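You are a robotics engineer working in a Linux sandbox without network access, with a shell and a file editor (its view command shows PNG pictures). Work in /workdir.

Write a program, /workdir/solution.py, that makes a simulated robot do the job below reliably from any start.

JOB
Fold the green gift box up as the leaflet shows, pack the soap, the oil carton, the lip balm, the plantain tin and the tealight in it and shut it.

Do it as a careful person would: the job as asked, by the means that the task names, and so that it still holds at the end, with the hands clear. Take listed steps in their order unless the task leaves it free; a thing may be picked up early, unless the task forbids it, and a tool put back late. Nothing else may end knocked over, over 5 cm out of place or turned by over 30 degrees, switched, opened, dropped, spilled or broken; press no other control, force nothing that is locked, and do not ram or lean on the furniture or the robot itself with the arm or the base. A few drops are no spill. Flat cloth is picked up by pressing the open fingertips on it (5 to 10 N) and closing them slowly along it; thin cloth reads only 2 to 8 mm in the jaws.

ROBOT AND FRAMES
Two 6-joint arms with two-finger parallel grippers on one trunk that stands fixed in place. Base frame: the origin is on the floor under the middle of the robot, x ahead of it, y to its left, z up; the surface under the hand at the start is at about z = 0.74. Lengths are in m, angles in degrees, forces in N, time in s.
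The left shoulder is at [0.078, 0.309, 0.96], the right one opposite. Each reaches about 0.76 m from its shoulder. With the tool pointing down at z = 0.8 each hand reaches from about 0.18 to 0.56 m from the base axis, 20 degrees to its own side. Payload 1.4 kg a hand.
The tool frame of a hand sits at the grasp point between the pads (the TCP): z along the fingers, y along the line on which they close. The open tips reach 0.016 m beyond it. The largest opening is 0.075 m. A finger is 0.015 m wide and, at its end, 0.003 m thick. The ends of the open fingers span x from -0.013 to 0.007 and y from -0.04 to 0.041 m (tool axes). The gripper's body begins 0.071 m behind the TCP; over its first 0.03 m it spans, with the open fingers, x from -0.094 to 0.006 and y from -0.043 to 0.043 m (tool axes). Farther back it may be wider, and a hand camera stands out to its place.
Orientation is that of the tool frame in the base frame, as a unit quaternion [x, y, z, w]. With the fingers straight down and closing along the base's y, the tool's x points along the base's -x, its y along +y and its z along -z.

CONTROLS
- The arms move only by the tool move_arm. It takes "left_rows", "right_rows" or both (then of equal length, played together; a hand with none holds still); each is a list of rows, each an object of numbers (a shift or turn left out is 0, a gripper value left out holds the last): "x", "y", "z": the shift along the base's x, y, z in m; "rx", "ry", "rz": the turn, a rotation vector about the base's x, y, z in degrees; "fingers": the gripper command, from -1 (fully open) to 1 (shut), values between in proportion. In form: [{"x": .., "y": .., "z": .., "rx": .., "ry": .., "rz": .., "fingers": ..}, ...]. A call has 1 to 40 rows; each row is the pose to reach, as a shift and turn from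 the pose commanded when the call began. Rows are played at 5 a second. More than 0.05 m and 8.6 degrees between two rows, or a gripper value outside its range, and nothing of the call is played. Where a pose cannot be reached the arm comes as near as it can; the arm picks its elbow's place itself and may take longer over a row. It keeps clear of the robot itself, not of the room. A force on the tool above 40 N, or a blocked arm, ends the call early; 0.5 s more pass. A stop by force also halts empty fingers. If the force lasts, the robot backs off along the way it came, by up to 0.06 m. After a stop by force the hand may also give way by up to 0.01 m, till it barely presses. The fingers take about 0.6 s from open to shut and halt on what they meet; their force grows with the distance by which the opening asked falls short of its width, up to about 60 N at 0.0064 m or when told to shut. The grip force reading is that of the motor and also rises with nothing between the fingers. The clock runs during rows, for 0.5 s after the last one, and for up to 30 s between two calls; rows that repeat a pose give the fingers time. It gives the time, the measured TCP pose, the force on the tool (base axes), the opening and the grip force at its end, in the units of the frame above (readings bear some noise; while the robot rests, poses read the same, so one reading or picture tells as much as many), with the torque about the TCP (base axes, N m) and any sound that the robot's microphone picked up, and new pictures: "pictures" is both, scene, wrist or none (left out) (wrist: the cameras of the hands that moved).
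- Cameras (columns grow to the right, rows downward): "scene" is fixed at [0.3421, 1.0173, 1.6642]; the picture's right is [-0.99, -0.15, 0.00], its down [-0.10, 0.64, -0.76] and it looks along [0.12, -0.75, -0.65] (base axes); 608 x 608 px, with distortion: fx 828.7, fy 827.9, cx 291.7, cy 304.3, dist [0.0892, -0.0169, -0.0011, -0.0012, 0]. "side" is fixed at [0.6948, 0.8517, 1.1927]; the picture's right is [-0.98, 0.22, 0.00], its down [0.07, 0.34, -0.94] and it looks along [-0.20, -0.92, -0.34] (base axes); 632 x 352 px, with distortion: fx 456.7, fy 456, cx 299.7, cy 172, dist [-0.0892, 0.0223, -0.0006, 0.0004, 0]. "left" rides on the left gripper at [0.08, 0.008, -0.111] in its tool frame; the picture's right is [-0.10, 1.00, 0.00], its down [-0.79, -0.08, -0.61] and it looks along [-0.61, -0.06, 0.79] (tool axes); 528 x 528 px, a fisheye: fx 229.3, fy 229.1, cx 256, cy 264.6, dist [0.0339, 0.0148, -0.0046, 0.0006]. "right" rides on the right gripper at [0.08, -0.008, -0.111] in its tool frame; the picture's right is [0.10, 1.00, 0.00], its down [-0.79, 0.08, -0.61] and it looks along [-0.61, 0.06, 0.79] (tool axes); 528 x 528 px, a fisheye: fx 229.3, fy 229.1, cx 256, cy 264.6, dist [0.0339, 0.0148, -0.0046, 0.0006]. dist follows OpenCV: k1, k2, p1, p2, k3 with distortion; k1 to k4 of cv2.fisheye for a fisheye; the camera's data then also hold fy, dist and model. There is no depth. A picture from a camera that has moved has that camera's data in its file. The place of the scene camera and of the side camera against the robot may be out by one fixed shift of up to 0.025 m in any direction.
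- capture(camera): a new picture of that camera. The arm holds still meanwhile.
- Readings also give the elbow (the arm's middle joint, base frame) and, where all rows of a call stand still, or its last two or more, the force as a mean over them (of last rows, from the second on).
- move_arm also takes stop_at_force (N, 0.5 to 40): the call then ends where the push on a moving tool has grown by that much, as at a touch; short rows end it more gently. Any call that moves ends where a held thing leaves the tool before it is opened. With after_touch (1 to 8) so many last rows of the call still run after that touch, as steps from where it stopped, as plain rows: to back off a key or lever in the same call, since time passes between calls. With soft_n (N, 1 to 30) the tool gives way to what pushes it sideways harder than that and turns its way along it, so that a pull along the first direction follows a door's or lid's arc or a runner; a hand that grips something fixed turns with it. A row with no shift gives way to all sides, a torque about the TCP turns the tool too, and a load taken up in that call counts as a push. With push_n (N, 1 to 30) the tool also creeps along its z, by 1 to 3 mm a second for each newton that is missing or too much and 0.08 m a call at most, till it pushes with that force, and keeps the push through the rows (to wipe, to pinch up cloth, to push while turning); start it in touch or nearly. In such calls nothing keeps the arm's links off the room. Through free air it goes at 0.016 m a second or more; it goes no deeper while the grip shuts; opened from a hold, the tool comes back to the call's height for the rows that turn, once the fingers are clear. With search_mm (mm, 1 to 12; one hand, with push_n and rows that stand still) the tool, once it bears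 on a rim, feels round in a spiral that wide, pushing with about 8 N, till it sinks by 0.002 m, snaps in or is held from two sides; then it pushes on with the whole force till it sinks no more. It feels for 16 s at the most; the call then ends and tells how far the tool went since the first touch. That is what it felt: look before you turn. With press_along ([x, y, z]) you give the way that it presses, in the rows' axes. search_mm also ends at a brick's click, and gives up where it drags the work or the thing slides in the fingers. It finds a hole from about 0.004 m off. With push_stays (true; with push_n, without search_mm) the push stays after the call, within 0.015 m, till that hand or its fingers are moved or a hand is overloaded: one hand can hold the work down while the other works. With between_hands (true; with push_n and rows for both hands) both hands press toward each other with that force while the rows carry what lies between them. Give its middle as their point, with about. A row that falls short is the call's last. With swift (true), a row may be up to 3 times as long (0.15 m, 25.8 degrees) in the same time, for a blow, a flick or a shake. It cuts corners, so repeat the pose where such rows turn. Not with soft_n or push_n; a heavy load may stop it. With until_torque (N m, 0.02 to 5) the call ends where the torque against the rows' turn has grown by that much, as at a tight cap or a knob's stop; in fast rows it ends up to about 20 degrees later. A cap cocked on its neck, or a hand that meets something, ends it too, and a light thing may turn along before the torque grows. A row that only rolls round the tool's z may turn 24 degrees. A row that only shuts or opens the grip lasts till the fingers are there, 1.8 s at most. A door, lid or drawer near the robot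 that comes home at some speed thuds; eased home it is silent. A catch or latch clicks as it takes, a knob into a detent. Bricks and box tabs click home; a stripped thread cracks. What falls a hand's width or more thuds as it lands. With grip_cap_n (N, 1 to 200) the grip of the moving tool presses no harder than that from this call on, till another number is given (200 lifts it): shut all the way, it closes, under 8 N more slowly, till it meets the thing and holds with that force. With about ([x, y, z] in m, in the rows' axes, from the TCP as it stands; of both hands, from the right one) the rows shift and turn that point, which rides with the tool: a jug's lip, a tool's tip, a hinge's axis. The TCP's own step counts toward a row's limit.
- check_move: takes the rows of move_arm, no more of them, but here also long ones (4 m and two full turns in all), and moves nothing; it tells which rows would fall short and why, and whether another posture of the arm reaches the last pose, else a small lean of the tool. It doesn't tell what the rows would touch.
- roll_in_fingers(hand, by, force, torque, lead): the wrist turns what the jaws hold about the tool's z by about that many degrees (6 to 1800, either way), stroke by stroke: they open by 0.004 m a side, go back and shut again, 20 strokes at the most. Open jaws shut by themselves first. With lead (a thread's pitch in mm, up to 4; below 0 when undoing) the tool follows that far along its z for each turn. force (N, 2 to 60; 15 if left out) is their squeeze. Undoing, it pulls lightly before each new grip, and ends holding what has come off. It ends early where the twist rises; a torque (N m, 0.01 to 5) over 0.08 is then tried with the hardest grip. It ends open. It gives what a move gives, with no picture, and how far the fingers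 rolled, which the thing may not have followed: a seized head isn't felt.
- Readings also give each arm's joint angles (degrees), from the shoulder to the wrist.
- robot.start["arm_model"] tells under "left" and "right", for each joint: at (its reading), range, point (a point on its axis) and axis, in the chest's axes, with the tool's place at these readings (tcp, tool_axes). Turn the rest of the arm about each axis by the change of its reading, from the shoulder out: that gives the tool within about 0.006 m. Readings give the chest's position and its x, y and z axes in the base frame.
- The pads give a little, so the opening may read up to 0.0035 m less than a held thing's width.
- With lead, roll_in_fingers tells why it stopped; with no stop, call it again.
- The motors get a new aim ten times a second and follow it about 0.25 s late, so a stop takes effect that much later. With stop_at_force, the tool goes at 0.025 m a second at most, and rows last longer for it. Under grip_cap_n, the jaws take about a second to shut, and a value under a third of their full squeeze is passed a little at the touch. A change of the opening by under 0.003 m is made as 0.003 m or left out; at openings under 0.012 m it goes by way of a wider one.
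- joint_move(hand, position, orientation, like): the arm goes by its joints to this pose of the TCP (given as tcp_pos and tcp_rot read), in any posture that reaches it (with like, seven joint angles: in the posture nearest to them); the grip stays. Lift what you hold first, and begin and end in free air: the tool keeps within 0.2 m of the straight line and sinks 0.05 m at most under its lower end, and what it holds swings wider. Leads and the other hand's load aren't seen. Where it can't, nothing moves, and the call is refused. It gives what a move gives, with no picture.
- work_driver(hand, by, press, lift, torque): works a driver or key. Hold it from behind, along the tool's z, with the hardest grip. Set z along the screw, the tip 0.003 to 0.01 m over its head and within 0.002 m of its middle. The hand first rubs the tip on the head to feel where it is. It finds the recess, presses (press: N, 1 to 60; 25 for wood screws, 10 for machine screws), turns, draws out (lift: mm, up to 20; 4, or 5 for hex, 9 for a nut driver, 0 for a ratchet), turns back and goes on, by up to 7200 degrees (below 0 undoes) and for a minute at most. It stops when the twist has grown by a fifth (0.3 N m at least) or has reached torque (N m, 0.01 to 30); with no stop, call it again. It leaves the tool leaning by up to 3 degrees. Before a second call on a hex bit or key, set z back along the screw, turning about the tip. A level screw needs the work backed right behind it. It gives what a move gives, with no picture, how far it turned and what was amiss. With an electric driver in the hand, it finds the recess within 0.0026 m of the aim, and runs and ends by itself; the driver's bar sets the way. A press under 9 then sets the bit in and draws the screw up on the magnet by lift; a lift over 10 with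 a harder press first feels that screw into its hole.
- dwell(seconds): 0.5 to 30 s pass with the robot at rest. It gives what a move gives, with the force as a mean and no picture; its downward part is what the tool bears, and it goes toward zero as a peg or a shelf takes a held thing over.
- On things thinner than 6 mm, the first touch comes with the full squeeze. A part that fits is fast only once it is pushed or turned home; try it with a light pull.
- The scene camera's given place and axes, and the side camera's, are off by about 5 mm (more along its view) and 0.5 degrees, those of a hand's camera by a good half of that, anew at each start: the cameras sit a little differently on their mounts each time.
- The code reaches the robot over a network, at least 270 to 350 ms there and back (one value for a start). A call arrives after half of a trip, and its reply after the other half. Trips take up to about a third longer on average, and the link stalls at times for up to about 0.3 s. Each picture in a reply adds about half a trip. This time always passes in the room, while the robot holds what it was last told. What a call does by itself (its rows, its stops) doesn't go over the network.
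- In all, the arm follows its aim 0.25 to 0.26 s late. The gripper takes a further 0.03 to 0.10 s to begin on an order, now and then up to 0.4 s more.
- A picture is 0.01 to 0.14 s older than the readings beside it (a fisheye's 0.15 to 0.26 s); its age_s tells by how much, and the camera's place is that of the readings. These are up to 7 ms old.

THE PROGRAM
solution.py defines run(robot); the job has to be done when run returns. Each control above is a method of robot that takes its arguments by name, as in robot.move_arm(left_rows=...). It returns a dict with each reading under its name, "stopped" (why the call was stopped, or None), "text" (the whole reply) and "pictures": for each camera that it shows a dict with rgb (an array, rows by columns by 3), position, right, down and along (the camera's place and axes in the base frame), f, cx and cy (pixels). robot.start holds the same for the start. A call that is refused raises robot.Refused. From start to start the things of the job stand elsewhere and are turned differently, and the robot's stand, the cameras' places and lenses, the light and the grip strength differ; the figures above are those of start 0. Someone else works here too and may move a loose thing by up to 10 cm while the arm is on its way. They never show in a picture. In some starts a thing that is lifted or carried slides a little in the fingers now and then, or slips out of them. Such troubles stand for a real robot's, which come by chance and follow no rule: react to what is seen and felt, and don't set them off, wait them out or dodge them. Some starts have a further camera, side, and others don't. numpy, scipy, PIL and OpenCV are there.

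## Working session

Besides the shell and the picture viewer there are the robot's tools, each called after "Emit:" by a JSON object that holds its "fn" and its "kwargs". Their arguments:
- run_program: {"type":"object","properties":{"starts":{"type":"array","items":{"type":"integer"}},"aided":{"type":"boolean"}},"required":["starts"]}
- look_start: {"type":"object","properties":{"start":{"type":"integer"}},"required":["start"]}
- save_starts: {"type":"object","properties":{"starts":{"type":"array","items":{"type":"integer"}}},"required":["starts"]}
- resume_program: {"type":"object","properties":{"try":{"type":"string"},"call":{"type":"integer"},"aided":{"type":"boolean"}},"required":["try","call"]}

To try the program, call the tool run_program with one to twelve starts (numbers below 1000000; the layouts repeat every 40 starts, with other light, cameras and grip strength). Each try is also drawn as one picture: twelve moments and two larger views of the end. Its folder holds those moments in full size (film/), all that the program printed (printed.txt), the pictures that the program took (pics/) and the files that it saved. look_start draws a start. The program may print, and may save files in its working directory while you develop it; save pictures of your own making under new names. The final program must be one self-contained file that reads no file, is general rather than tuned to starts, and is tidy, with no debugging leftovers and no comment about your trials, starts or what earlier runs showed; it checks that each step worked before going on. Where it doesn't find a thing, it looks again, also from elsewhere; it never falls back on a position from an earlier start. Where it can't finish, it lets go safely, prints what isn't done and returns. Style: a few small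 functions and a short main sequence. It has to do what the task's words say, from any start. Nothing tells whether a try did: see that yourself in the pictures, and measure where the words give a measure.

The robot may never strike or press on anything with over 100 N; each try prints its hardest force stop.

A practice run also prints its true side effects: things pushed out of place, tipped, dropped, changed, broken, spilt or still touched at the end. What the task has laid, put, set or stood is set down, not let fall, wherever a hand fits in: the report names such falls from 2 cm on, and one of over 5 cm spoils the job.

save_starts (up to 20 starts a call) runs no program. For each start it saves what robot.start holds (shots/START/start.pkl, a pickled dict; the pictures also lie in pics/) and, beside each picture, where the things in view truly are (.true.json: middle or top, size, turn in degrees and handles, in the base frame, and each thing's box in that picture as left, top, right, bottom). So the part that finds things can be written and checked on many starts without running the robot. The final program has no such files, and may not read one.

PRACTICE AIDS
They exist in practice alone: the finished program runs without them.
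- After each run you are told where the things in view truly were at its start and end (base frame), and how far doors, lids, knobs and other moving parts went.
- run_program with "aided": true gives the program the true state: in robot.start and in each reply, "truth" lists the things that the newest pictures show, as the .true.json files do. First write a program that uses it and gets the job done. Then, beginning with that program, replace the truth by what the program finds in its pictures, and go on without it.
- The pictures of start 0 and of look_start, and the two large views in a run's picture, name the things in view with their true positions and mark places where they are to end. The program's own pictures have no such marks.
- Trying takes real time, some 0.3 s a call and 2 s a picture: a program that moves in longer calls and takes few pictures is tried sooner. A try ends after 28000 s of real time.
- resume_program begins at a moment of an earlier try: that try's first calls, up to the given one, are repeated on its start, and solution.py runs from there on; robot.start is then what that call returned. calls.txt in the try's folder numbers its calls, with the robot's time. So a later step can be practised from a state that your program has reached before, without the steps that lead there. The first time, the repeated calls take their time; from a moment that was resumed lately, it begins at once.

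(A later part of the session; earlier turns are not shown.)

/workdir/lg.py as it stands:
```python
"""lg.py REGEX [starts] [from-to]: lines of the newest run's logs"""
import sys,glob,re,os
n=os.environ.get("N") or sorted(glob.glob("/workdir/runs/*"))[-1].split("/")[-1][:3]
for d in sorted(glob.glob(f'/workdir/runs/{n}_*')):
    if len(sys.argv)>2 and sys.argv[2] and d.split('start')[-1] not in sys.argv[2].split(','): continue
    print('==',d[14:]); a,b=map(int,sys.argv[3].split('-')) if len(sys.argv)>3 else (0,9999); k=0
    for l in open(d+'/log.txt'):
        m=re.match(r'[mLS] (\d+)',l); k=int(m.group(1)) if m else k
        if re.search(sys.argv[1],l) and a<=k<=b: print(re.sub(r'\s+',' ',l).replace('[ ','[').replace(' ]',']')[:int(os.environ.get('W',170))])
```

```bash
cd /workdir; W=130 python3 lg.py '^[SXBw]' | sed -E 's/(box\([^)]*\)).*/\1/' | awk '/^S/{printf "%s %s %s %s | ", $3,$4,$5,$6; next} {print "\n" $0}'; tail -n 2 runs/087*/printed.txt
```

```text
== 087_start17
t26 clear_way [array([420, 0, | t148 crease near side | t168 slide [370 0 | t371 crease far side | t380 clear_way [array([370, 0, | t436 turn_ear far front | t489 turn_ear near front | t542 turn_ear far back | t595 turn_ear near back | t598 clear_way [array([370, 0, | t802 crease top box(380 | t855 raise_wall front box(383 | t924 lock_front box(387 10 | t927 clear_way [array([370, 0, | t1012 crease far wing | t1041 slide [400 0 | t1227 slide [400 0 | t1339 slide [400 0 | t1482 crease near wing | t1601 crease flap box(403 | t1628 slide [400 0 | t1683 raise_wall back box(404 | t1740 stand_back [400 0 | t1788 pack soap box(404 | t1836 pack oil carton | t1881 pack lip balm | t1928 pack plantain tin | t1972 pack tealight box(405 | 
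B 935 File "/workdir/main.py", line 897, in approach| raise Blocked("the box has moved")|main.Blocked: the box has moved| 
t2185 slide [400 0 | 
B 1041 File "/workdir/main.py", line 581, in guide| raise Blocked("the hand is held up")|main.Blocked: the hand is held up| 

B 1108 /main.py", line 912, in run_step| raise Failed(complaint.format(*what))|main.Failed: the lid's flap is not tucked in| 

wall 2467 

== 087_start23
t58 clear_way [array([420, 0, | t142 crease far side | 
B 130 ain.py", line 912, in run_step| raise Failed(complaint.format(*what))|main.Failed: the box cannot be slid into reach| 

wall 254 

== 087_start28
t26 clear_way [array([420, 0, | t159 slide [420 0 | t195 crease near side | t216 slide [370 0 | t368 crease far side | t380 clear_way [array([370, 0, | t435 turn_ear far front | t488 turn_ear near front | t542 turn_ear far back | t595 turn_ear near back | t598 clear_way [array([370, 0, | t680 slide [370 0 | t715 crease top box(369 | t767 raise_wall front box(372 | t837 lock_front box(376 14 | t841 clear_way [array([370, 0, | t976 crease far wing | t1007 slide [400 0 | t1238 slide [400 0 | t1313 crease near wing | t1427 crease flap box(399 | t1452 slide [400 0 | t1507 raise_wall back box(402 | t1564 stand_back [400 0 | t1616 pack soap box(402 | t1666 pack oil carton | t1711 pack lip balm | t1760 pack plantain tin | t1804 pack tealight box(402 | t1928 tuck_lid [400 0 | 
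wall 1885 

== 087_start30
t69 clear_way [array([420, 0, | t182 crease near side | t210 slide [370 0 | t288 slide [370 0 | t388 slide [370 0 | t516 slide [370 0 | t613 slide [370 0 | t704 slide [370 0 | t882 slide [370 0 | t1001 slide [370 0 | t1097 slide [370 0 | t1175 slide [370 0 | t1306 crease far side | t1316 clear_way [array([370, 0, | t1339 slide [370 0 | t1397 turn_ear far front | t1448 turn_ear near front | t1501 turn_ear far back | t1552 turn_ear near back | t1556 clear_way [array([370, 0, | t1662 crease top box(372 | t1713 raise_wall front box(375 | t1788 lock_front box(377 -1 | t1791 clear_way [array([370, 0, | t1941 crease far wing | t1969 slide [400 0 | t2173 slide [400 0 | t2265 slide [400 0 | t2574 crease near wing | t2817 crease flap box(400 | t2842 slide [400 0 | t2897 raise_wall back box(400 | t2953 stand_back [400 0 | t2997 pack soap box(400 | t3046 pack oil carton | t3091 pack lip balm | t3137 pack plantain tin | t3179 pack tealight box(400 | t3301 tuck_lid [400 0 | 
wall 3246 

== 087_start36
t107 clear_way [array([420, 0, | t245 crease near side | t274 slide [370 0 | t462 crease far side | t473 clear_way [array([370, 0, | t494 slide [370 0 | t552 turn_ear far front | t602 turn_ear near front | t655 turn_ear far back | t706 turn_ear near back | t709 clear_way [array([370, 0, | t814 crease top box(381 | t841 slide [370 0 | t892 raise_wall front box(369 | t1027 lock_front box(381 23 | t1031 clear_way [array([370, 0, | t1160 crease far wing | t1188 slide [400 0 | t1376 crease near wing | t1484 crease flap box(399 | t1509 slide [400 0 | t1564 raise_wall back box(402 | t1618 stand_back [400 0 | t1663 pack soap box(402 | t1711 pack oil carton | t1754 pack lip balm | t1800 pack plantain tin | t1841 pack tealight box(403 | t1961 tuck_lid [400 0 | 
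wall 1973 

== 087_start9
t70 clear_way [array([460.9, 0. | t207 slide [460.9 0. | t440 crease near side | t462 slide [380.9 0. | t537 slide [380.9 0. | t625 crease far side | t635 clear_way [array([380.9, 0. | t688 turn_ear far front | t739 turn_ear near front | t793 turn_ear far back | t846 turn_ear near back | t850 clear_way [array([380.9, 0. | t926 slide [380.9 0. | t986 crease top box(380 | t1039 raise_wall front box(384 | t1111 lock_front box(390 12 | t1115 clear_way [array([380.9, 0. | t1223 crease far wing | t1254 slide [463.9 0. | 
B 538 ", line 1023, in next_stroke| raise Failed(f"the {name} is out of reach")|main.Failed: the near wing is out of reach| 

wall 1204 
==> runs/087_start17/printed.txt <==
Stopped because the lid's flap is not tucked in. Not done: shutting.

==> runs/087_start23/printed.txt <==
Stopped because the box cannot be slid into reach. Not done: raising the sides, turning the ears in, locking the front wall, folding the lid, packing, shutting.

==> runs/087_start28/printed.txt <==
The box is folded, packed and shut.

==> runs/087_start30/printed.txt <==
The box is folded, packed and shut.

==> runs/087_start36/printed.txt <==
The box is folded, packed and shut.

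==> runs/087_start9/printed.txt <==
Stopped because the near wing is out of reach. Not done: folding the lid, packing, shutting.
```

```bash
cd /workdir; ls; wc -l src/*.py; cat solution.py; ls tries 2>/dev/null | tail
```

```text
__pycache__
box.py
brief.py
build.py
cam.py
coll.py
dev.py
finger.py
fit0.py
kin.py
last.sh
lg.py
lib.py
main.py
mock.py
mont.py
old
ops.py
ops_anchor.py
pics
plan.py
replay.py
runs
shots
solution.py
src
start0
steps.py
v
work.py
  244 src/1_base.py
  249 src/2_vision.py
  257 src/3_arms.py
  127 src/4_plan.py
  325 src/5_fold.py
  175 src/6_pack.py
  249 src/7_main.py
 1626 total
import sys; sys.path.insert(0,'/workdir')
import dev, main as M, numpy as np
def run(robot): dev.start(robot,M.run,None)
```

```bash
cd /workdir; cat src/5_fold.py
```

```text
# ---------------------------------------------------------------- folding

# How far a panel reaches from its crease, how far from the crease's middle it may be worked, the tool's leans.
SIZES = {"side": (47.6, 40, (45, 36)), "wing": (40, 8, (45, 36)), "flap": (37.4, 60, (45, 36)),
         "top": (54, 20, (55, 46))}
# The panel that is pinched to lead a wall up, the crease before it, where, what that opens to, the forces
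# across and along the wall, how far to swing, and how far the wall has to stay up.
Lead = namedtuple("Lead", "end joint v opened forces swings stays")
LEADS = {"front": Lead("inner", "top", 148, 36, (5, 0), (70, 62), 27),
         "back": Lead("flap", "flap", -258, 52, (2, 4), (58, 52), 13)}
FLOOR_SPOTS = {"front": [(-50, -30), (0, -30), (50, -30)], "back": [(-40, 0), (0, 0), (40, 0), (0, 15)]}


def approach(arm, way):
    """Goes to a way above the work and looks from there whether the box is still where it was."""
    planned = arm.cell.spot
    arm.travel(way)
    arm.cell.look(arm)
    if (abs(arm.cell.spot - planned) > [25, 25, 8]).any():
        raise Blocked("the box has moved")


def until(done, tries, complaint):
    """Makes a step repeat till it is done. After a mishap the hands back off first."""
    def repeated(step):
        def run_step(cell, *what):
            for _ in range(tries):
                if done(cell, *what):
                    return
                try:
                    step(cell, *what)
                except Blocked:
                    cell.back_off()
            if not done(cell, *what):
                raise Failed(complaint.format(*what))
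        return run_step
    return repeated


def pin(cell, hold, force):
    """Sets the shut fingers on the blank and presses it down."""
    arm, (spot, R) = cell.arms[hold.hand], hold.style
    approach(arm, pointing(carry(cell.box(), [*spot, 80]), R))
    arm.move(*[pointing(carry(cell.box(), [*spot, CARD + z]), R, press) for z, press in
               ((30, 0), (20, 0), (12, 0), (7, 0), (3, 0), (0, 0), (0, 2), (0, 5), (0, 9), (0, force))])


def fold_of(cell, name):
    """A panel's angle; two creases that bend as one are taken together."""
    return cell.angles[name] + cell.angles.get({"top": "inner", "back": "lid"}.get(name), 0)


def is_flat(cell, name):
    return fold_of(cell, name) < 9


def strokes(cell, name):
    """The stances for the next stroke at a panel, best first."""
    panel, (length, span, leans), options = PANELS[name], SIZES[name.split()[-1]], []
    for (hand, flip, sway), aside, lean in product(stances(), np.linspace(-span, span, 5 if span > 30 else 3), leans):
        spot = panel.hinge + rz(panel.out)[:2, 1] * aside
        at = in_plane(cell.box(), spot, panel.out, flip, sway)
        if is_flat(cell, name):
            ways = [at(-16, CARD, min(lean, 45), OPEN), *[at(length + 6, z, -9, length + 16, OUTER) for z in (0, 20)]]
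        else:
            ways = [at(-0.7 * length, CARD, a, width) for a, width in ((lean, OPEN), (lean, 15), (0, OPEN))]
        if carry(ways[0].pose, TIP)[0] > cell.table_edge:
            options.append(Option(hand, ways + [at(-25, 65, 0, OPEN)],
                                  0.2 * abs(sway) + 0.06 * abs(aside) + 0.9 * (leans[0] - lean),
                                  ((tuple(spot), panel.out, flip, sway), lean)))
    return ranked(options, obstacles(cell, [name]))


def prise(arm, at, length, lean):
    """Starts a flat panel: one fingertip pins the blank, the other nips the panel's edge and tips it up."""
    width, edge = length + 16, length - 3
    level, anchor = -atan(CARD, width), edge - width
    arm.move(*[at(length + 6, z, -9, width, OUTER) for z in (20, 8)], step=12)
    arm.settle()
    arm.move(*[at(length + 6, z, -9, width, OUTER, outer=(0, press)) for z, press in ((4, 0), (0, 0), (0, 3))],
             *[at(x, 0, -9, width, OUTER, outer=(-2, 3)) for x in (length + 3, length, edge)],
             *[at(edge, 0, a, width, OUTER, outer=(0, 3)) for a in (-6, level)],
             at(edge, 0, level, width, OUTER, (0, 9.5), (0, 13)))
    arm.way = arm.way._replace(width=0)
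    arm.move(at(anchor, CARD, level, width, INNER, (0, 9.5), (0, 13), ask=0), wait=1, cap=8)
    arm.move(at(anchor, CARD, level, width, inner=(0, 17), ask=0),
             *[at(anchor, CARD, a, width - 2, inner=(0, 17), ask=0) for a in np.linspace(level, lean, 8)[1:]],
             turn=8, wait=1, cap=8)
    arm.way = arm.way._replace(width=arm.width())
    return anchor, lean


def set_anchor(arm, at, anchor, width, height):
    arm.move(*[at(anchor + out, z, 0, width) for out, z in ((9, height + 20), (9, height + 10), (9, 13), (0, 11))], step=12)
    arm.settle()
    arm.move(at(anchor, 7, 0, width), *[at(anchor, CARD, 0, width, inner=(0, press)) for press in (0, 2, 19)])


def squash(arm, at, length, angle, lean, most):
    """Bends a started panel to most: one fingertip pins the blank, the other finger rolls the panel over."""
    height, inset = length * sin(angle), min(69 - length * cos(angle), 0.9 * length)
    hold = 10 if most > 155 and angle > 30 else 0.5
    set_anchor(arm, at, -inset, min(OPEN, inset + length * cos(angle) + 12), height)
    path = []
    for a in np.linspace(0, lean, 8):
        ahead = min(np.degrees(np.arcsin(min((height + inset * sin(a)) / length, 1))), most - a)
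        path.append((a, inset * cos(a) + length * cos(ahead) - 3))
        if a + ahead >= most:
            break
    else:
        while -length * cos(most) > inset + (length * sin(most) - CARD / 2) * sin(a) / cos(a) - 1:
            most -= 1
        path += [(a, width) for width in np.linspace(path[-1][1], (inset * sin(most) + CARD / 2) / sin(most - a), 7)[1:]]
    arm.move(*[at(-inset, CARD, a, width, inner=(0, 19)) for a, width in path], turn=8, wait=2, cap=10)
    arm.cell.call("dwell", seconds=hold)
    return -inset, a


def stroke(arm, name, at, lean, most):
    """Bends a panel further, lets go and looks how it stays."""
    cell, length = arm.cell, SIZES[name.split()[-1]][0]
    try:
        if is_flat(cell, name):
            anchor, lean = prise(arm, at, length, min(lean, 45))
        else:
            anchor, lean = squash(arm, at, length, fold_of(cell, name), lean, most)
        arm.move(at(anchor, CARD, lean, OPEN, inner=(0, 12)), at(anchor, CARD, lean - 8, OPEN, inner=(0, 4)),
                 at(anchor, 8, 0.45 * lean, OPEN), at(anchor, 20, 0.2 * lean, OPEN), turn=8)
    except Blocked:
        arm.move(arm.way._replace(width=OPEN))
    arm.move(at(-25, length + 20, 0, OPEN), turn=8)
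    cell.look(arm, {name: ANY_ANGLE}, *[{ear: range(-30, 7, 3)} for ear in PANELS if PANELS[ear].parent == name and "ear" in ear.split()])


def crease(cell, name, rest, station, most=165):
    """Creases a panel with one hand until it stays at rest or more; a stance that fails thrice is changed."""
    used = []

    @until(lambda cell: fold_of(cell, name) >= rest, 30, f"the {name} is not creased")
    def next_stroke(cell):
        found = strokes(cell, name)
        if handles(cell) and (not found or found[0][0] < 18):
            slide(cell, station)
            found = strokes(cell, name)
        if not found:
            raise Failed(f"the {name} is out of reach")
        keys = [(is_flat(cell, name), option.hand, *option.style) for _, option, _ in found]
        key = keys[np.argmax([score - 5 * (used.count(key) // 3) for (score, _, _), key in zip(found, keys)])]
        arm, stance, lean = cell.arms[key[1]], *key[2:]
        above = in_plane(cell.box(), *stance)(-25, 70, 0, OPEN)
        if (abs(between(arm.way.pose, above.pose)) > [40, 40, 40, 5, 5, 8]).any():
            cell.arms[-arm.hand].park()
            approach(arm, above)
        used.append(key)
        stroke(arm, name, in_plane(cell.box(), *stance), lean,
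               min(165, most + 4 * sum(not was_flat for was_flat, *_ in used[:-1])))

    next_stroke(cell)


def handles(cell):
    return [side for side in ("near side", "far side") if cell.angles[side] > 55]


def slide_way(cell, spot, style, height, width):
    side, flip, sway = style
    at = in_plane(on_table(*spot), PANELS[side].hinge, PANELS[side].out, flip, sway)
    return at(15 * cos(cell.angles[side]), height, 0, width, 0)


@until(lambda cell, goal: (abs(cell.spot - goal) < [10, 15, 4]).all(), 5, "the box cannot be slid into reach")
def slide(cell, goal):
    """Takes the box by a raised side and slides it to a goal."""
    found = ranked(Option(hand, [slide_way(cell, spot, style, z, 30) for z in (25, 80) for spot in (cell.spot, goal)],
                          0.3 * abs(sway), style)
                   for side in handles(cell)
                   for hand, flip, sway in stances(range(-20, 21, 10)) for style in [(side, flip, sway)])
    if not found:
        raise Failed("the box is out of reach")
    arm, style = cell.arms[found[0][1].hand], found[0][1].style
    cell.arms[-arm.hand].park()
    approach(arm, slide_way(cell, cell.spot, style, 75, 40))
    arm.move(*[slide_way(cell, cell.spot, style, 22, width) for width in (40, 12, 0)], step=12, wait=1, cap=45)
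    arm.move(slide_way(cell, goal, style, 24, 0), step=8, turn=3, wait=1, cap=45)
    arm.settle(cap=45)
    arm.move(*[slide_way(cell, goal, style, z, width) for z, width in ((23, 15), (23, 30), (75, 40))], step=12)
    cell.spot = np.array(goal, float)
    cell.look(arm)


def work_with_hold(cell, options, spots, force, what):
    """Pins the blank at one of some spots for the best option that allows it. Returns the working arm and its style."""
    cell.park()
    _, work, hold = best_pair(cell, options, spots)
    if not work:
        raise Failed(f"the {what} is out of reach")
    pin(cell, hold, force)
    return cell.arms[work.hand], work.style


def swing_options(ways, styles):
    return [Option(hand, [*down[:2], *swing[::-3], up[-1]], cost, style)
            for cost, style in styles for down, swing, up in [ways(*style)] for hand in NAME]


def swing_panel(cell, ways, styles, spots, force, what):
    """Pinches a panel and swings it while the other hand pins the blank. Returns the arm and whether it held on."""
    arm, style = work_with_hold(cell, swing_options(ways, styles), spots, force, what)
    approach(arm, ways(*style)[0][0])
    down, swing, up = ways(*style)
    arm.move(*down[1:], step=12, wait=1, cap=15)
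    arm.move(*swing, step=15, turn=8, wait=8, cap=15)
    held = arm.width() > 1.2
    arm.move(*up, step=12, turn=8, cap=15)
    return arm, held


def ear_ways(cell, name, flip, skew, start):
    """The ways to pinch an ear from above, to swing it well past square, and to let it go."""
    side = PANELS[name].parent
    u, v = np.sign(PANELS[name].hinge) * (abs(np.array(PANELS[name].hinge)) + [28, 36])
    grasp = on_panel(cell.box(), name, (u, v), PANELS[side].out + 180 + skew, flip)

    def at(angle, width=0, back=0):
        return grasp({name: angle, side: 84}, width, back)

    offset = (grasp(cell.angles, 0).pose - at(start).pose)[:3, 3]
    down = [Way(pose(share * offset) @ at(start, 0, back).pose, width)
            for share, width, back in ((1, 55, 45), (1, 55, 0), (0.6, 25, 0), (0, 12, 0), (0, 0, 0))]
    return down, [at(a) for a in np.linspace(start, 150, 12)[1:]], [at(120), at(100, 4), at(90, 20), at(90, 20, 45)]


@until(lambda cell, name, station: cell.angles[name] >= 68, 4, "the {} is not turned in")
def turn_ear(cell, name, station):
    slide(cell, station)
    styles = [(0.2 * abs(skew) + 0.3 * turned, (flip, skew, cell.angles[name] + turned))
              for flip, skew, turned in product((1, -1), range(-20, 21, 10), (0, 10, 20, 30))]
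    spots = list(product((-50, 0, 50), (-140, -180) if "front" in name else (105, 140)))
    arm, held = swing_panel(cell, partial(ear_ways, cell, name), styles, spots, 14, name)
    cell.look(arm, {name: range(74, 91, 2) if held else ANY_ANGLE})
    cell.park()


def lead_ways(cell, wall, flip, sway, most):
    """The ways to pinch the raised end of the front or the back, to lead its wall up by it, and to let it go."""
    end, joint, v, opened, forces, *_ = LEADS[wall]
    grasp = on_panel(cell.box(), end, (0, v), PANELS[end].out + 180 + sway, flip)
    start, bent = cell.angles[wall], fold_of(cell, joint)

    def at(angle, bent, share=0, width=0, away=0):
        way = grasp({wall: angle, joint: bent, "lid": cell.angles["lid"] + (angle - start) / 8}, width, away)
        force = cell.box()[:3, :3] @ rx(np.sign(v) * angle) @ [0, np.sign(v) * forces[1], forces[0]]
        return way._replace(load=push(way.pose[:3, :3] @ [0, 0, 40], share * force))

    rest, stays = 0.6 * (most - 14), (bent + opened) / 2 + 5
    return ([at(start, bent, 0, width, away) for width, away in ((40, 45), (40, 0), (12, 0), (0, 0))],
            [at(start + k * (most - start), bent + k * (opened - bent), 0.3 + 0.7 * k) for k in np.linspace(0, 1, 9)[1:]],
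            [at(most - 15, opened + 10, 0.5), at(rest, stays), at(rest, stays, 0, 30), at(rest, stays, 0, 30, 45)])


@until(lambda cell, wall, station: fold_of(cell, wall) >= LEADS[wall].stays, 3, "the {} wall is not up")
def raise_wall(cell, wall, station):
    slide(cell, station)
    styles = [(0.3 * abs(sway) + 0.4 * (70 - most), (flip, sway, most))
              for flip, sway, most in product((1, -1), range(-20, 21, 10), LEADS[wall].swings)]
    arm, _ = swing_panel(cell, partial(lead_ways, cell, wall), styles, FLOOR_SPOTS[wall], 18, f"{wall} wall")
    if wall == "front":
        cell.look(arm, {"front": range(0, 61, 5), "top": range(35, 81, 5)})
    else:
        cell.look(arm, {"back": range(0, 41, 3), "lid": range(0, 25, 4)}, {"flap": range(30, 90, 3)})
    cell.park()


def roll_ways(cell, u, flip, sway):
    """Ways that push the front wall up from outside, and ways that roll the inner wall over it."""
    at = in_plane(cell.box(), (u, 0), 90, flip, sway)

    def raising(angle, force=0, out=0, width=74):
        v = 66.5 + 36 * cos(angle) + CARD / 2 * sin(angle) + out
        z = CARD / 2 * (1 - cos(angle)) + 36 * sin(angle)
        return at(v, z, -54, width, OUTER, outer=(-force * sin(angle), -0.5 * force * cos(angle)))

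    def rolling(angle, inward=0, down=0, squeeze=0):
        top, height = np.interp(angle, [0, 105, 180], [0, 98, 98]), np.interp(angle, [100, 135, 165], [36, 24, 14])
        v = 66.5 - 6.9 * sin(top) - 37 * sin(angle) + CARD / 2 * cos(angle) - 67.9
        z = 50.4 + 6.9 * cos(top) + 37 * cos(angle) + CARD / 2 * sin(angle) - height
        return at(67.9, height, -atan(z, -v), np.hypot(v, z) - squeeze, OUTER, outer=(-inward, down))

    return at, raising, rolling


def roll_options(cell):
    return [Option(hand, [raising(35, out=20), raising(90), rolling(95), rolling(150)],
                   0.4 * abs(sway) + 0.1 * abs(u), (u, flip, sway))
            for (hand, flip, sway), u in product(stances(range(-20, 21, 10)), (-20, 0, 20))
            for _, raising, rolling in [roll_ways(cell, u, flip, sway)]]


@until(lambda cell: cell.angles["inner"] > 70, 4, "the front wall is not locked")
def lock_front(cell):
    """Rolls the front wall over the ears and squeezes it till its tabs click into the floor."""
    arm, style = work_with_hold(cell, roll_options(cell), FLOOR_SPOTS["front"], 18, "front wall")
    start, cell.heard = cell.angles["front"], ""
    approach(arm, backed(roll_ways(cell, *style)[1](start, out=16), 55))
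    at, raising, rolling = roll_ways(cell, *style)
    arm.move(raising(start, out=16), step=10)
    arm.settle()
    with suppress(Blocked):
        arm.guide(*[raising(angle, force) for angle, force in ((45, 1), (56, 3), (66, 4), (75, 5), (83, 6)) if angle > start],
                  raising(88, 6), raising(90, 6, width=55), rolling(62, 6), rolling(78, 6, 1), rolling(92, 5, 3),
                  rolling(104, 3, 5), rolling(116, 2, 6, 1), rolling(128, 3, 6, 1), rolling(140, 4, 6, 1),
                  rolling(150, 4, 5, 1), rolling(160, 3, 4, 1), cap=30)
        arm.move(at(68, 14, 0, 20, OUTER, outer=(0, 3), ask=0), wait=4, cap=45)
        arm.move(*[at(68, 14, -a, width, OUTER, outer=(0, 3), ask=0) for a, width in ((5, 20), (10, 19), (5, 12), (0, 10))],
                 turn=3, wait=3, cap=45)
    arm.move(at(78, 14, 0, 30, OUTER), wait=2)
    arm.move(at(78, 30, 0, 60, OUTER), at(78, 85, -20, 74, OUTER), step=15)
    if "click" in cell.heard:
        cell.angles.update(front=90, top=85, inner=95)
        cell.look(arm)
    else:
        cell.look(arm, {"front": range(35, 95, 6), "top": (65, 85), "inner": range(0, 70, 11)})
    cell.park()
```

```bash
cd /workdir; cat src/7_main.py
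```

```text
# ---------------------------------------------------------------- shutting

def lid_ways(cell, flip, sway):
    """Ways with the shut fingers near the lid's end, and with one near its hinge and one behind the back wall."""
    at = in_plane(cell.box(), (0, 0), -90, flip, sway)

    def point(back, lid, out, away):
        return carry(panel_poses({"back": back, "lid": lid})[INDEX["lid"]], [0, PANELS["lid"].hinge[1] - out, -away])[1:]

    def under_lid(back, lid, force=0, away=0, behind=0):
        v, z = point(back, lid, 94 + back / 8, away)
        return at(behind - v, z, -52, 0, INNER, (-force * sin(back), -force * cos(back)))

    def on_lid(back, lid, ahead=0, down=0, behind=0, away=0):
        v, z = point(back, lid, 52, away)
        lean = min(atan(z - 34, max(v + 68, 0)), 52) if back > 80 else 52
        width = min(np.hypot(z - 34, v + 68), 70) if back > 80 else np.clip(1.3 * (z - 32), 0, 66)
        return at(-v, z, -lean, width, INNER, (-ahead, down), (-behind, 0))

    return under_lid, on_lid


def flap_ways(cell, flip, sway):
    """Ways with the shut fingertips on the front wall's ridge, and on the flap's outer face."""
    at = in_plane(cell.box(), (0, 0), 90, flip, sway)

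    def on_ridge(height, force=0, out=0, lean=48):
        return at(61 + out, 54 + height, -lean, 0, 0, (-0.22 * force, force))

    def on_flap(lid, flap, force=0, away=0):
        poses = panel_poses({"back": 89, "lid": lid, "flap": flap})
        _, v, z = carry(poses[INDEX["flap"]], [0, -266, -2.5 - away])
        return at(v, z, -30, 0, 0, (-force, 0.15 * force))

    return on_ridge, on_flap


def shutting_styles(cell):
    """For each hand the best stance for shutting the lid, or None."""
    lid, flap = [], []
    for _, flip, sway in stances(range(-20, 21, 10)):
        (under_lid, on_lid), (on_ridge, _) = lid_ways(cell, flip, sway), flap_ways(cell, flip, sway)
        ways = [under_lid(0, 8, behind=55), under_lid(90, 36), on_lid(85, 15), on_lid(90, 45), on_lid(90, 90)]
        lid.append(Option(RIGHT, ways, abs(sway), (flip, sway)))
        flap.append(Option(LEFT, [on_ridge(0), on_ridge(70, out=45), on_ridge(0, lean=0)], abs(sway), (flip, sway)))
    found = {RIGHT: ranked(lid), LEFT: ranked(flap)}
    return {hand: best[0][1].style for hand, best in found.items()} if all(found.values()) else None


def lid_stances(cell, station):
    """Both hands' stances for working the lid, once the box lies where there are any."""
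    cell.park()
    if not shutting_styles(cell):
        slide(cell, station)
    styles = shutting_styles(cell)
    if not styles:
        raise Failed("the lid is out of reach")
    return styles


def hold_ridge(cell, station):
    """The left hand holds the box down by its front wall. Returns both hands' stances."""
    left, styles = cell.arms[LEFT], lid_stances(cell, station)
    approach(left, flap_ways(cell, *styles[LEFT])[0](40, out=25))
    on_ridge, _ = flap_ways(cell, *styles[LEFT])
    left.move(on_ridge(12), step=10)
    left.settle()
    left.move(*[on_ridge(height, force) for height, force in ((4, 0), (0, 0), (0, 4), (0, 17))])
    return styles


@until(lambda cell, station: fold_of(cell, "back") >= 54, 3, "the back wall is not up")
def stand_back(cell, station):
    """Creases the back wall by pushing it upright by the lid and holding it there for a while."""
    styles, right = hold_ridge(cell, station), cell.arms[RIGHT]
    under_lid, _ = lid_ways(cell, *styles[RIGHT])
    right.travel(under_lid(0, 8, behind=55))
    right.move(under_lid(0, 8), step=15)
    right.guide(*[under_lid(back, 8 + 0.3 * back, 2) for back in np.linspace(0, 90, 8)[1:]], limit=16)
    cell.angles.update(back=90, lid=35)
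    cell.call("dwell", seconds=6)
    right.move(*[under_lid(back, 8 + 0.3 * back) for back in (75, 60, 45)], under_lid(35, 18, behind=40), step=20)
    cell.park()
    cell.look(None, {"back": range(8, 65, 4), "lid": range(0, 53, 4)})


def swing_lid(cell, on_lid):
    """Pushes the back wall upright by the lid."""
    right, start = cell.arms[RIGHT], np.array([cell.angles["back"], cell.angles["lid"]])
    end = np.array([90, max(start[1] + 6, 28)])
    right.travel(backed(on_lid(*start, away=25), 110))
    right.move(on_lid(*start, away=25), step=20)
    right.guide(*[on_lid(*start + k * (end - start), 4 * k) for k in np.linspace(0, 1, 5)], limit=16)
    cell.angles.update(back=90, lid=end[1])


def lower_lid(cell, on_lid, on_ridge):
    """Brings the lid down till the wings are in, takes the left hand off the ridge and looks at the flap."""
    left, right = cell.arms[LEFT], cell.arms[RIGHT]
    right.guide(on_lid(90, 38, 3, 1), on_lid(90, 46, 2, 3, 2), limit=16)
    right.move(on_lid(90, 48, 0, 3, 1), step=8, wait=1)
    left.move(on_ridge(0), on_ridge(6, out=8), on_ridge(25, out=60), on_ridge(65, out=50, lean=30), step=15)
    right.guide(on_lid(90, 57, 0, 4, 1), on_lid(90, 64, 0, 5, 1))
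    cell.angles["lid"] = 61
    cell.look(left, {"lid": range(46, 75, 3), "flap": range(30, 90, 5)})


def tuck_flap(cell, on_lid, on_flap):
    """The left hand bends the flap in behind the front wall while the right pushes against it."""
    left, right = cell.arms[LEFT], cell.arms[RIGHT]
    lid, flap, forward = cell.angles["lid"], cell.angles["flap"], cell.box()[:3, 1]
    stop, extra = right.miss(right.way.pose) @ forward, np.zeros(3)
    left.move(on_flap(lid, flap, away=12), step=12)
    left.settle()
    for low, bent, down in ((lid, flap, 4), (lid + 1, flap + 10, 3), (63, 82, 3), (64, 91, 3), (65, 99, 4), (66, 105, 4),
                            (67, 107, 5), (71, 107, 6), (75, 107, 7), (79, 106, 7)):
        low, bent = max(low, lid), max(bent, flap)
        force = min(0.14 * (bent - flap), 8)
        right.move(on_lid(90, max(low + 2, 64), 0, down, 1 + 0.7 * force))
        way, given = on_flap(low, bent, force), right.miss(right.way.pose) @ forward - stop + 0.4 * force
        extra = left.guide(way._replace(pose=pose(-given * forward) @ way.pose), extra=extra)
    right.move(on_lid(90, 84, 0, 8, 5), step=8)
    left.move(on_flap(78, 108, 3), step=8)
    right.move(on_lid(90, 85, 0, 8, 2), step=8)
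    left.move(on_flap(76, 100, away=6), on_flap(72, 100, away=25), step=10)


def see_lid(cell, on_ridge):
    cell.arms[LEFT].travel(on_ridge(70, out=55, lean=30))
    cell.look(cell.arms[LEFT], {"back": (50, 56, 62, 70, 80, 88), "lid": range(36, 97, 4)}, {"flap": range(10, 95, 6)})
    cell.park()


@until(lambda cell, station: fold_of(cell, "back") > 162, 4, "the lid's flap is not tucked in")
def tuck_lid(cell, station):
    """Swings the lid over, tucks its flap in and holds it down for a while."""
    styles, right = hold_ridge(cell, station), cell.arms[RIGHT]
    (_, on_lid), (on_ridge, _) = lid_ways(cell, *styles[RIGHT]), flap_ways(cell, *styles[LEFT])
    swing_lid(cell, on_lid)
    lower_lid(cell, on_lid, on_ridge)
    on_ridge, on_flap = flap_ways(cell, *styles[LEFT])
    tuck_flap(cell, on_lid, on_flap)
    right.guide(*[on_lid(90, lid, 0, 8, 2) for lid in (88, 91, 92)])
    cell.call("dwell", seconds=10)
    right.move(*[on_lid(90, 90, away=away)._replace(width=OPEN) for away in (0, 15, 90)], step=12)
    right.park()
    see_lid(cell, on_ridge)


@until(lambda cell, station: fold_of(cell, "back") > 176, 2, "the lid is not quite down")
def press_lid(cell, station):
    """Presses the lid flush: one fingertip bears on the lid, the other comes to rest on the front wall."""
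    left, style = cell.arms[LEFT], lid_stances(cell, station)[LEFT]
    approach(left, flap_ways(cell, *style)[0](70, out=25, lean=30))
    at = in_plane(cell.box(), (0, 0), 90, *style)
    left.move(at(63, 85, 0, 26, OUTER))
    left.settle()
    left.move(*[at(63, z, 0, 26, OUTER, (0, force), (0, force)) for z, force in ((70, 0), (60, 2), (54, 4), (52, 7))], step=8)
    cell.call("dwell", seconds=10)
    left.rise()
    see_lid(cell, flap_ways(cell, *style)[0])


# ---------------------------------------------------------------- the job

def survey(cell):
    """Finds the blank and the things, and from them how far the table surely reaches."""
    cell.park()
    for _ in range(2):
        cell.look()
    things = things_to_pack()
    search(cell, things)
    cell.things = things
    cell.table_edge = min(cell.edges()[:, 0].min() + 12, *(thing.spot[0] - 25 for thing in things))


def stations(cell):
    """Where the box has to lie for its near side, for its ears, and in the end, wholly on the table."""
    return [np.array([max(x, cell.table_edge + least), 0, 0]) for x, least in ((420, 105), (370, 25), (400, 108))]


def raise_sides(cell):
    clear_way(cell, stations(cell))
    for_near_side, for_ears, _ = stations(cell)
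    found = strokes(cell, "near side")
    if cell.spot[0] < 400 and (not found or found[0][0] < 8):
        crease(cell, "far side", 58, for_ears)
    crease(cell, "near side", 81, for_near_side)
    slide(cell, for_ears)
    crease(cell, "far side", 81, for_ears)


def turn_ears(cell):
    clear_way(cell, stations(cell)[1:])
    for name in ("far front ear", "near front ear", "far back ear", "near back ear"):
        turn_ear(cell, name, stations(cell)[1])


def fold_front(cell):
    clear_way(cell, stations(cell)[1:])
    crease(cell, "top", 64, stations(cell)[1], most=140)
    raise_wall(cell, "front", stations(cell)[1])
    lock_front(cell)


def fold_lid(cell):
    _, for_ears, final = stations(cell)
    clear_way(cell, [for_ears, final])
    crease(cell, "far wing", 84, for_ears)
    slide(cell, final)
    crease(cell, "near wing", 84, final)
    crease(cell, "flap", 55, final, most=125)
    raise_wall(cell, "back", final)
    stand_back(cell, final)


def pack_things(cell):
    recheck(cell)
    for thing in cell.things:
        pack(cell, thing)
    arm = cell.arms[LEFT]
    cell.park()
    arm.travel(grip_at([380, cell.spot[1], 0], 0)(120, OPEN))
    views = cell.look(arm)[1:]
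    for thing in cell.things:
        notice(thing, views, CARD)
        pack(cell, thing)


def shut_lid(cell):
    tuck_lid(cell, stations(cell)[2])
    press_lid(cell, stations(cell)[2])


STEPS = {"finding the blank and the things": survey, "raising the sides": raise_sides, "turning the ears in": turn_ears,
         "locking the front wall": fold_front, "folding the lid": fold_lid, "packing": pack_things, "shutting": shut_lid}


def run(robot):
    cell, to_do = Cell(robot), list(STEPS)
    try:
        while to_do:
            STEPS[to_do[0]](cell)
            to_do.pop(0)
        print("The box is folded, packed and shut.")
    except (Failed, robot.Refused) as trouble:
        with suppress(Failed, robot.Refused):
            cell.back_off()
        print(f"Stopped because {trouble}. Not done: {', '.join(to_do)}.")
```

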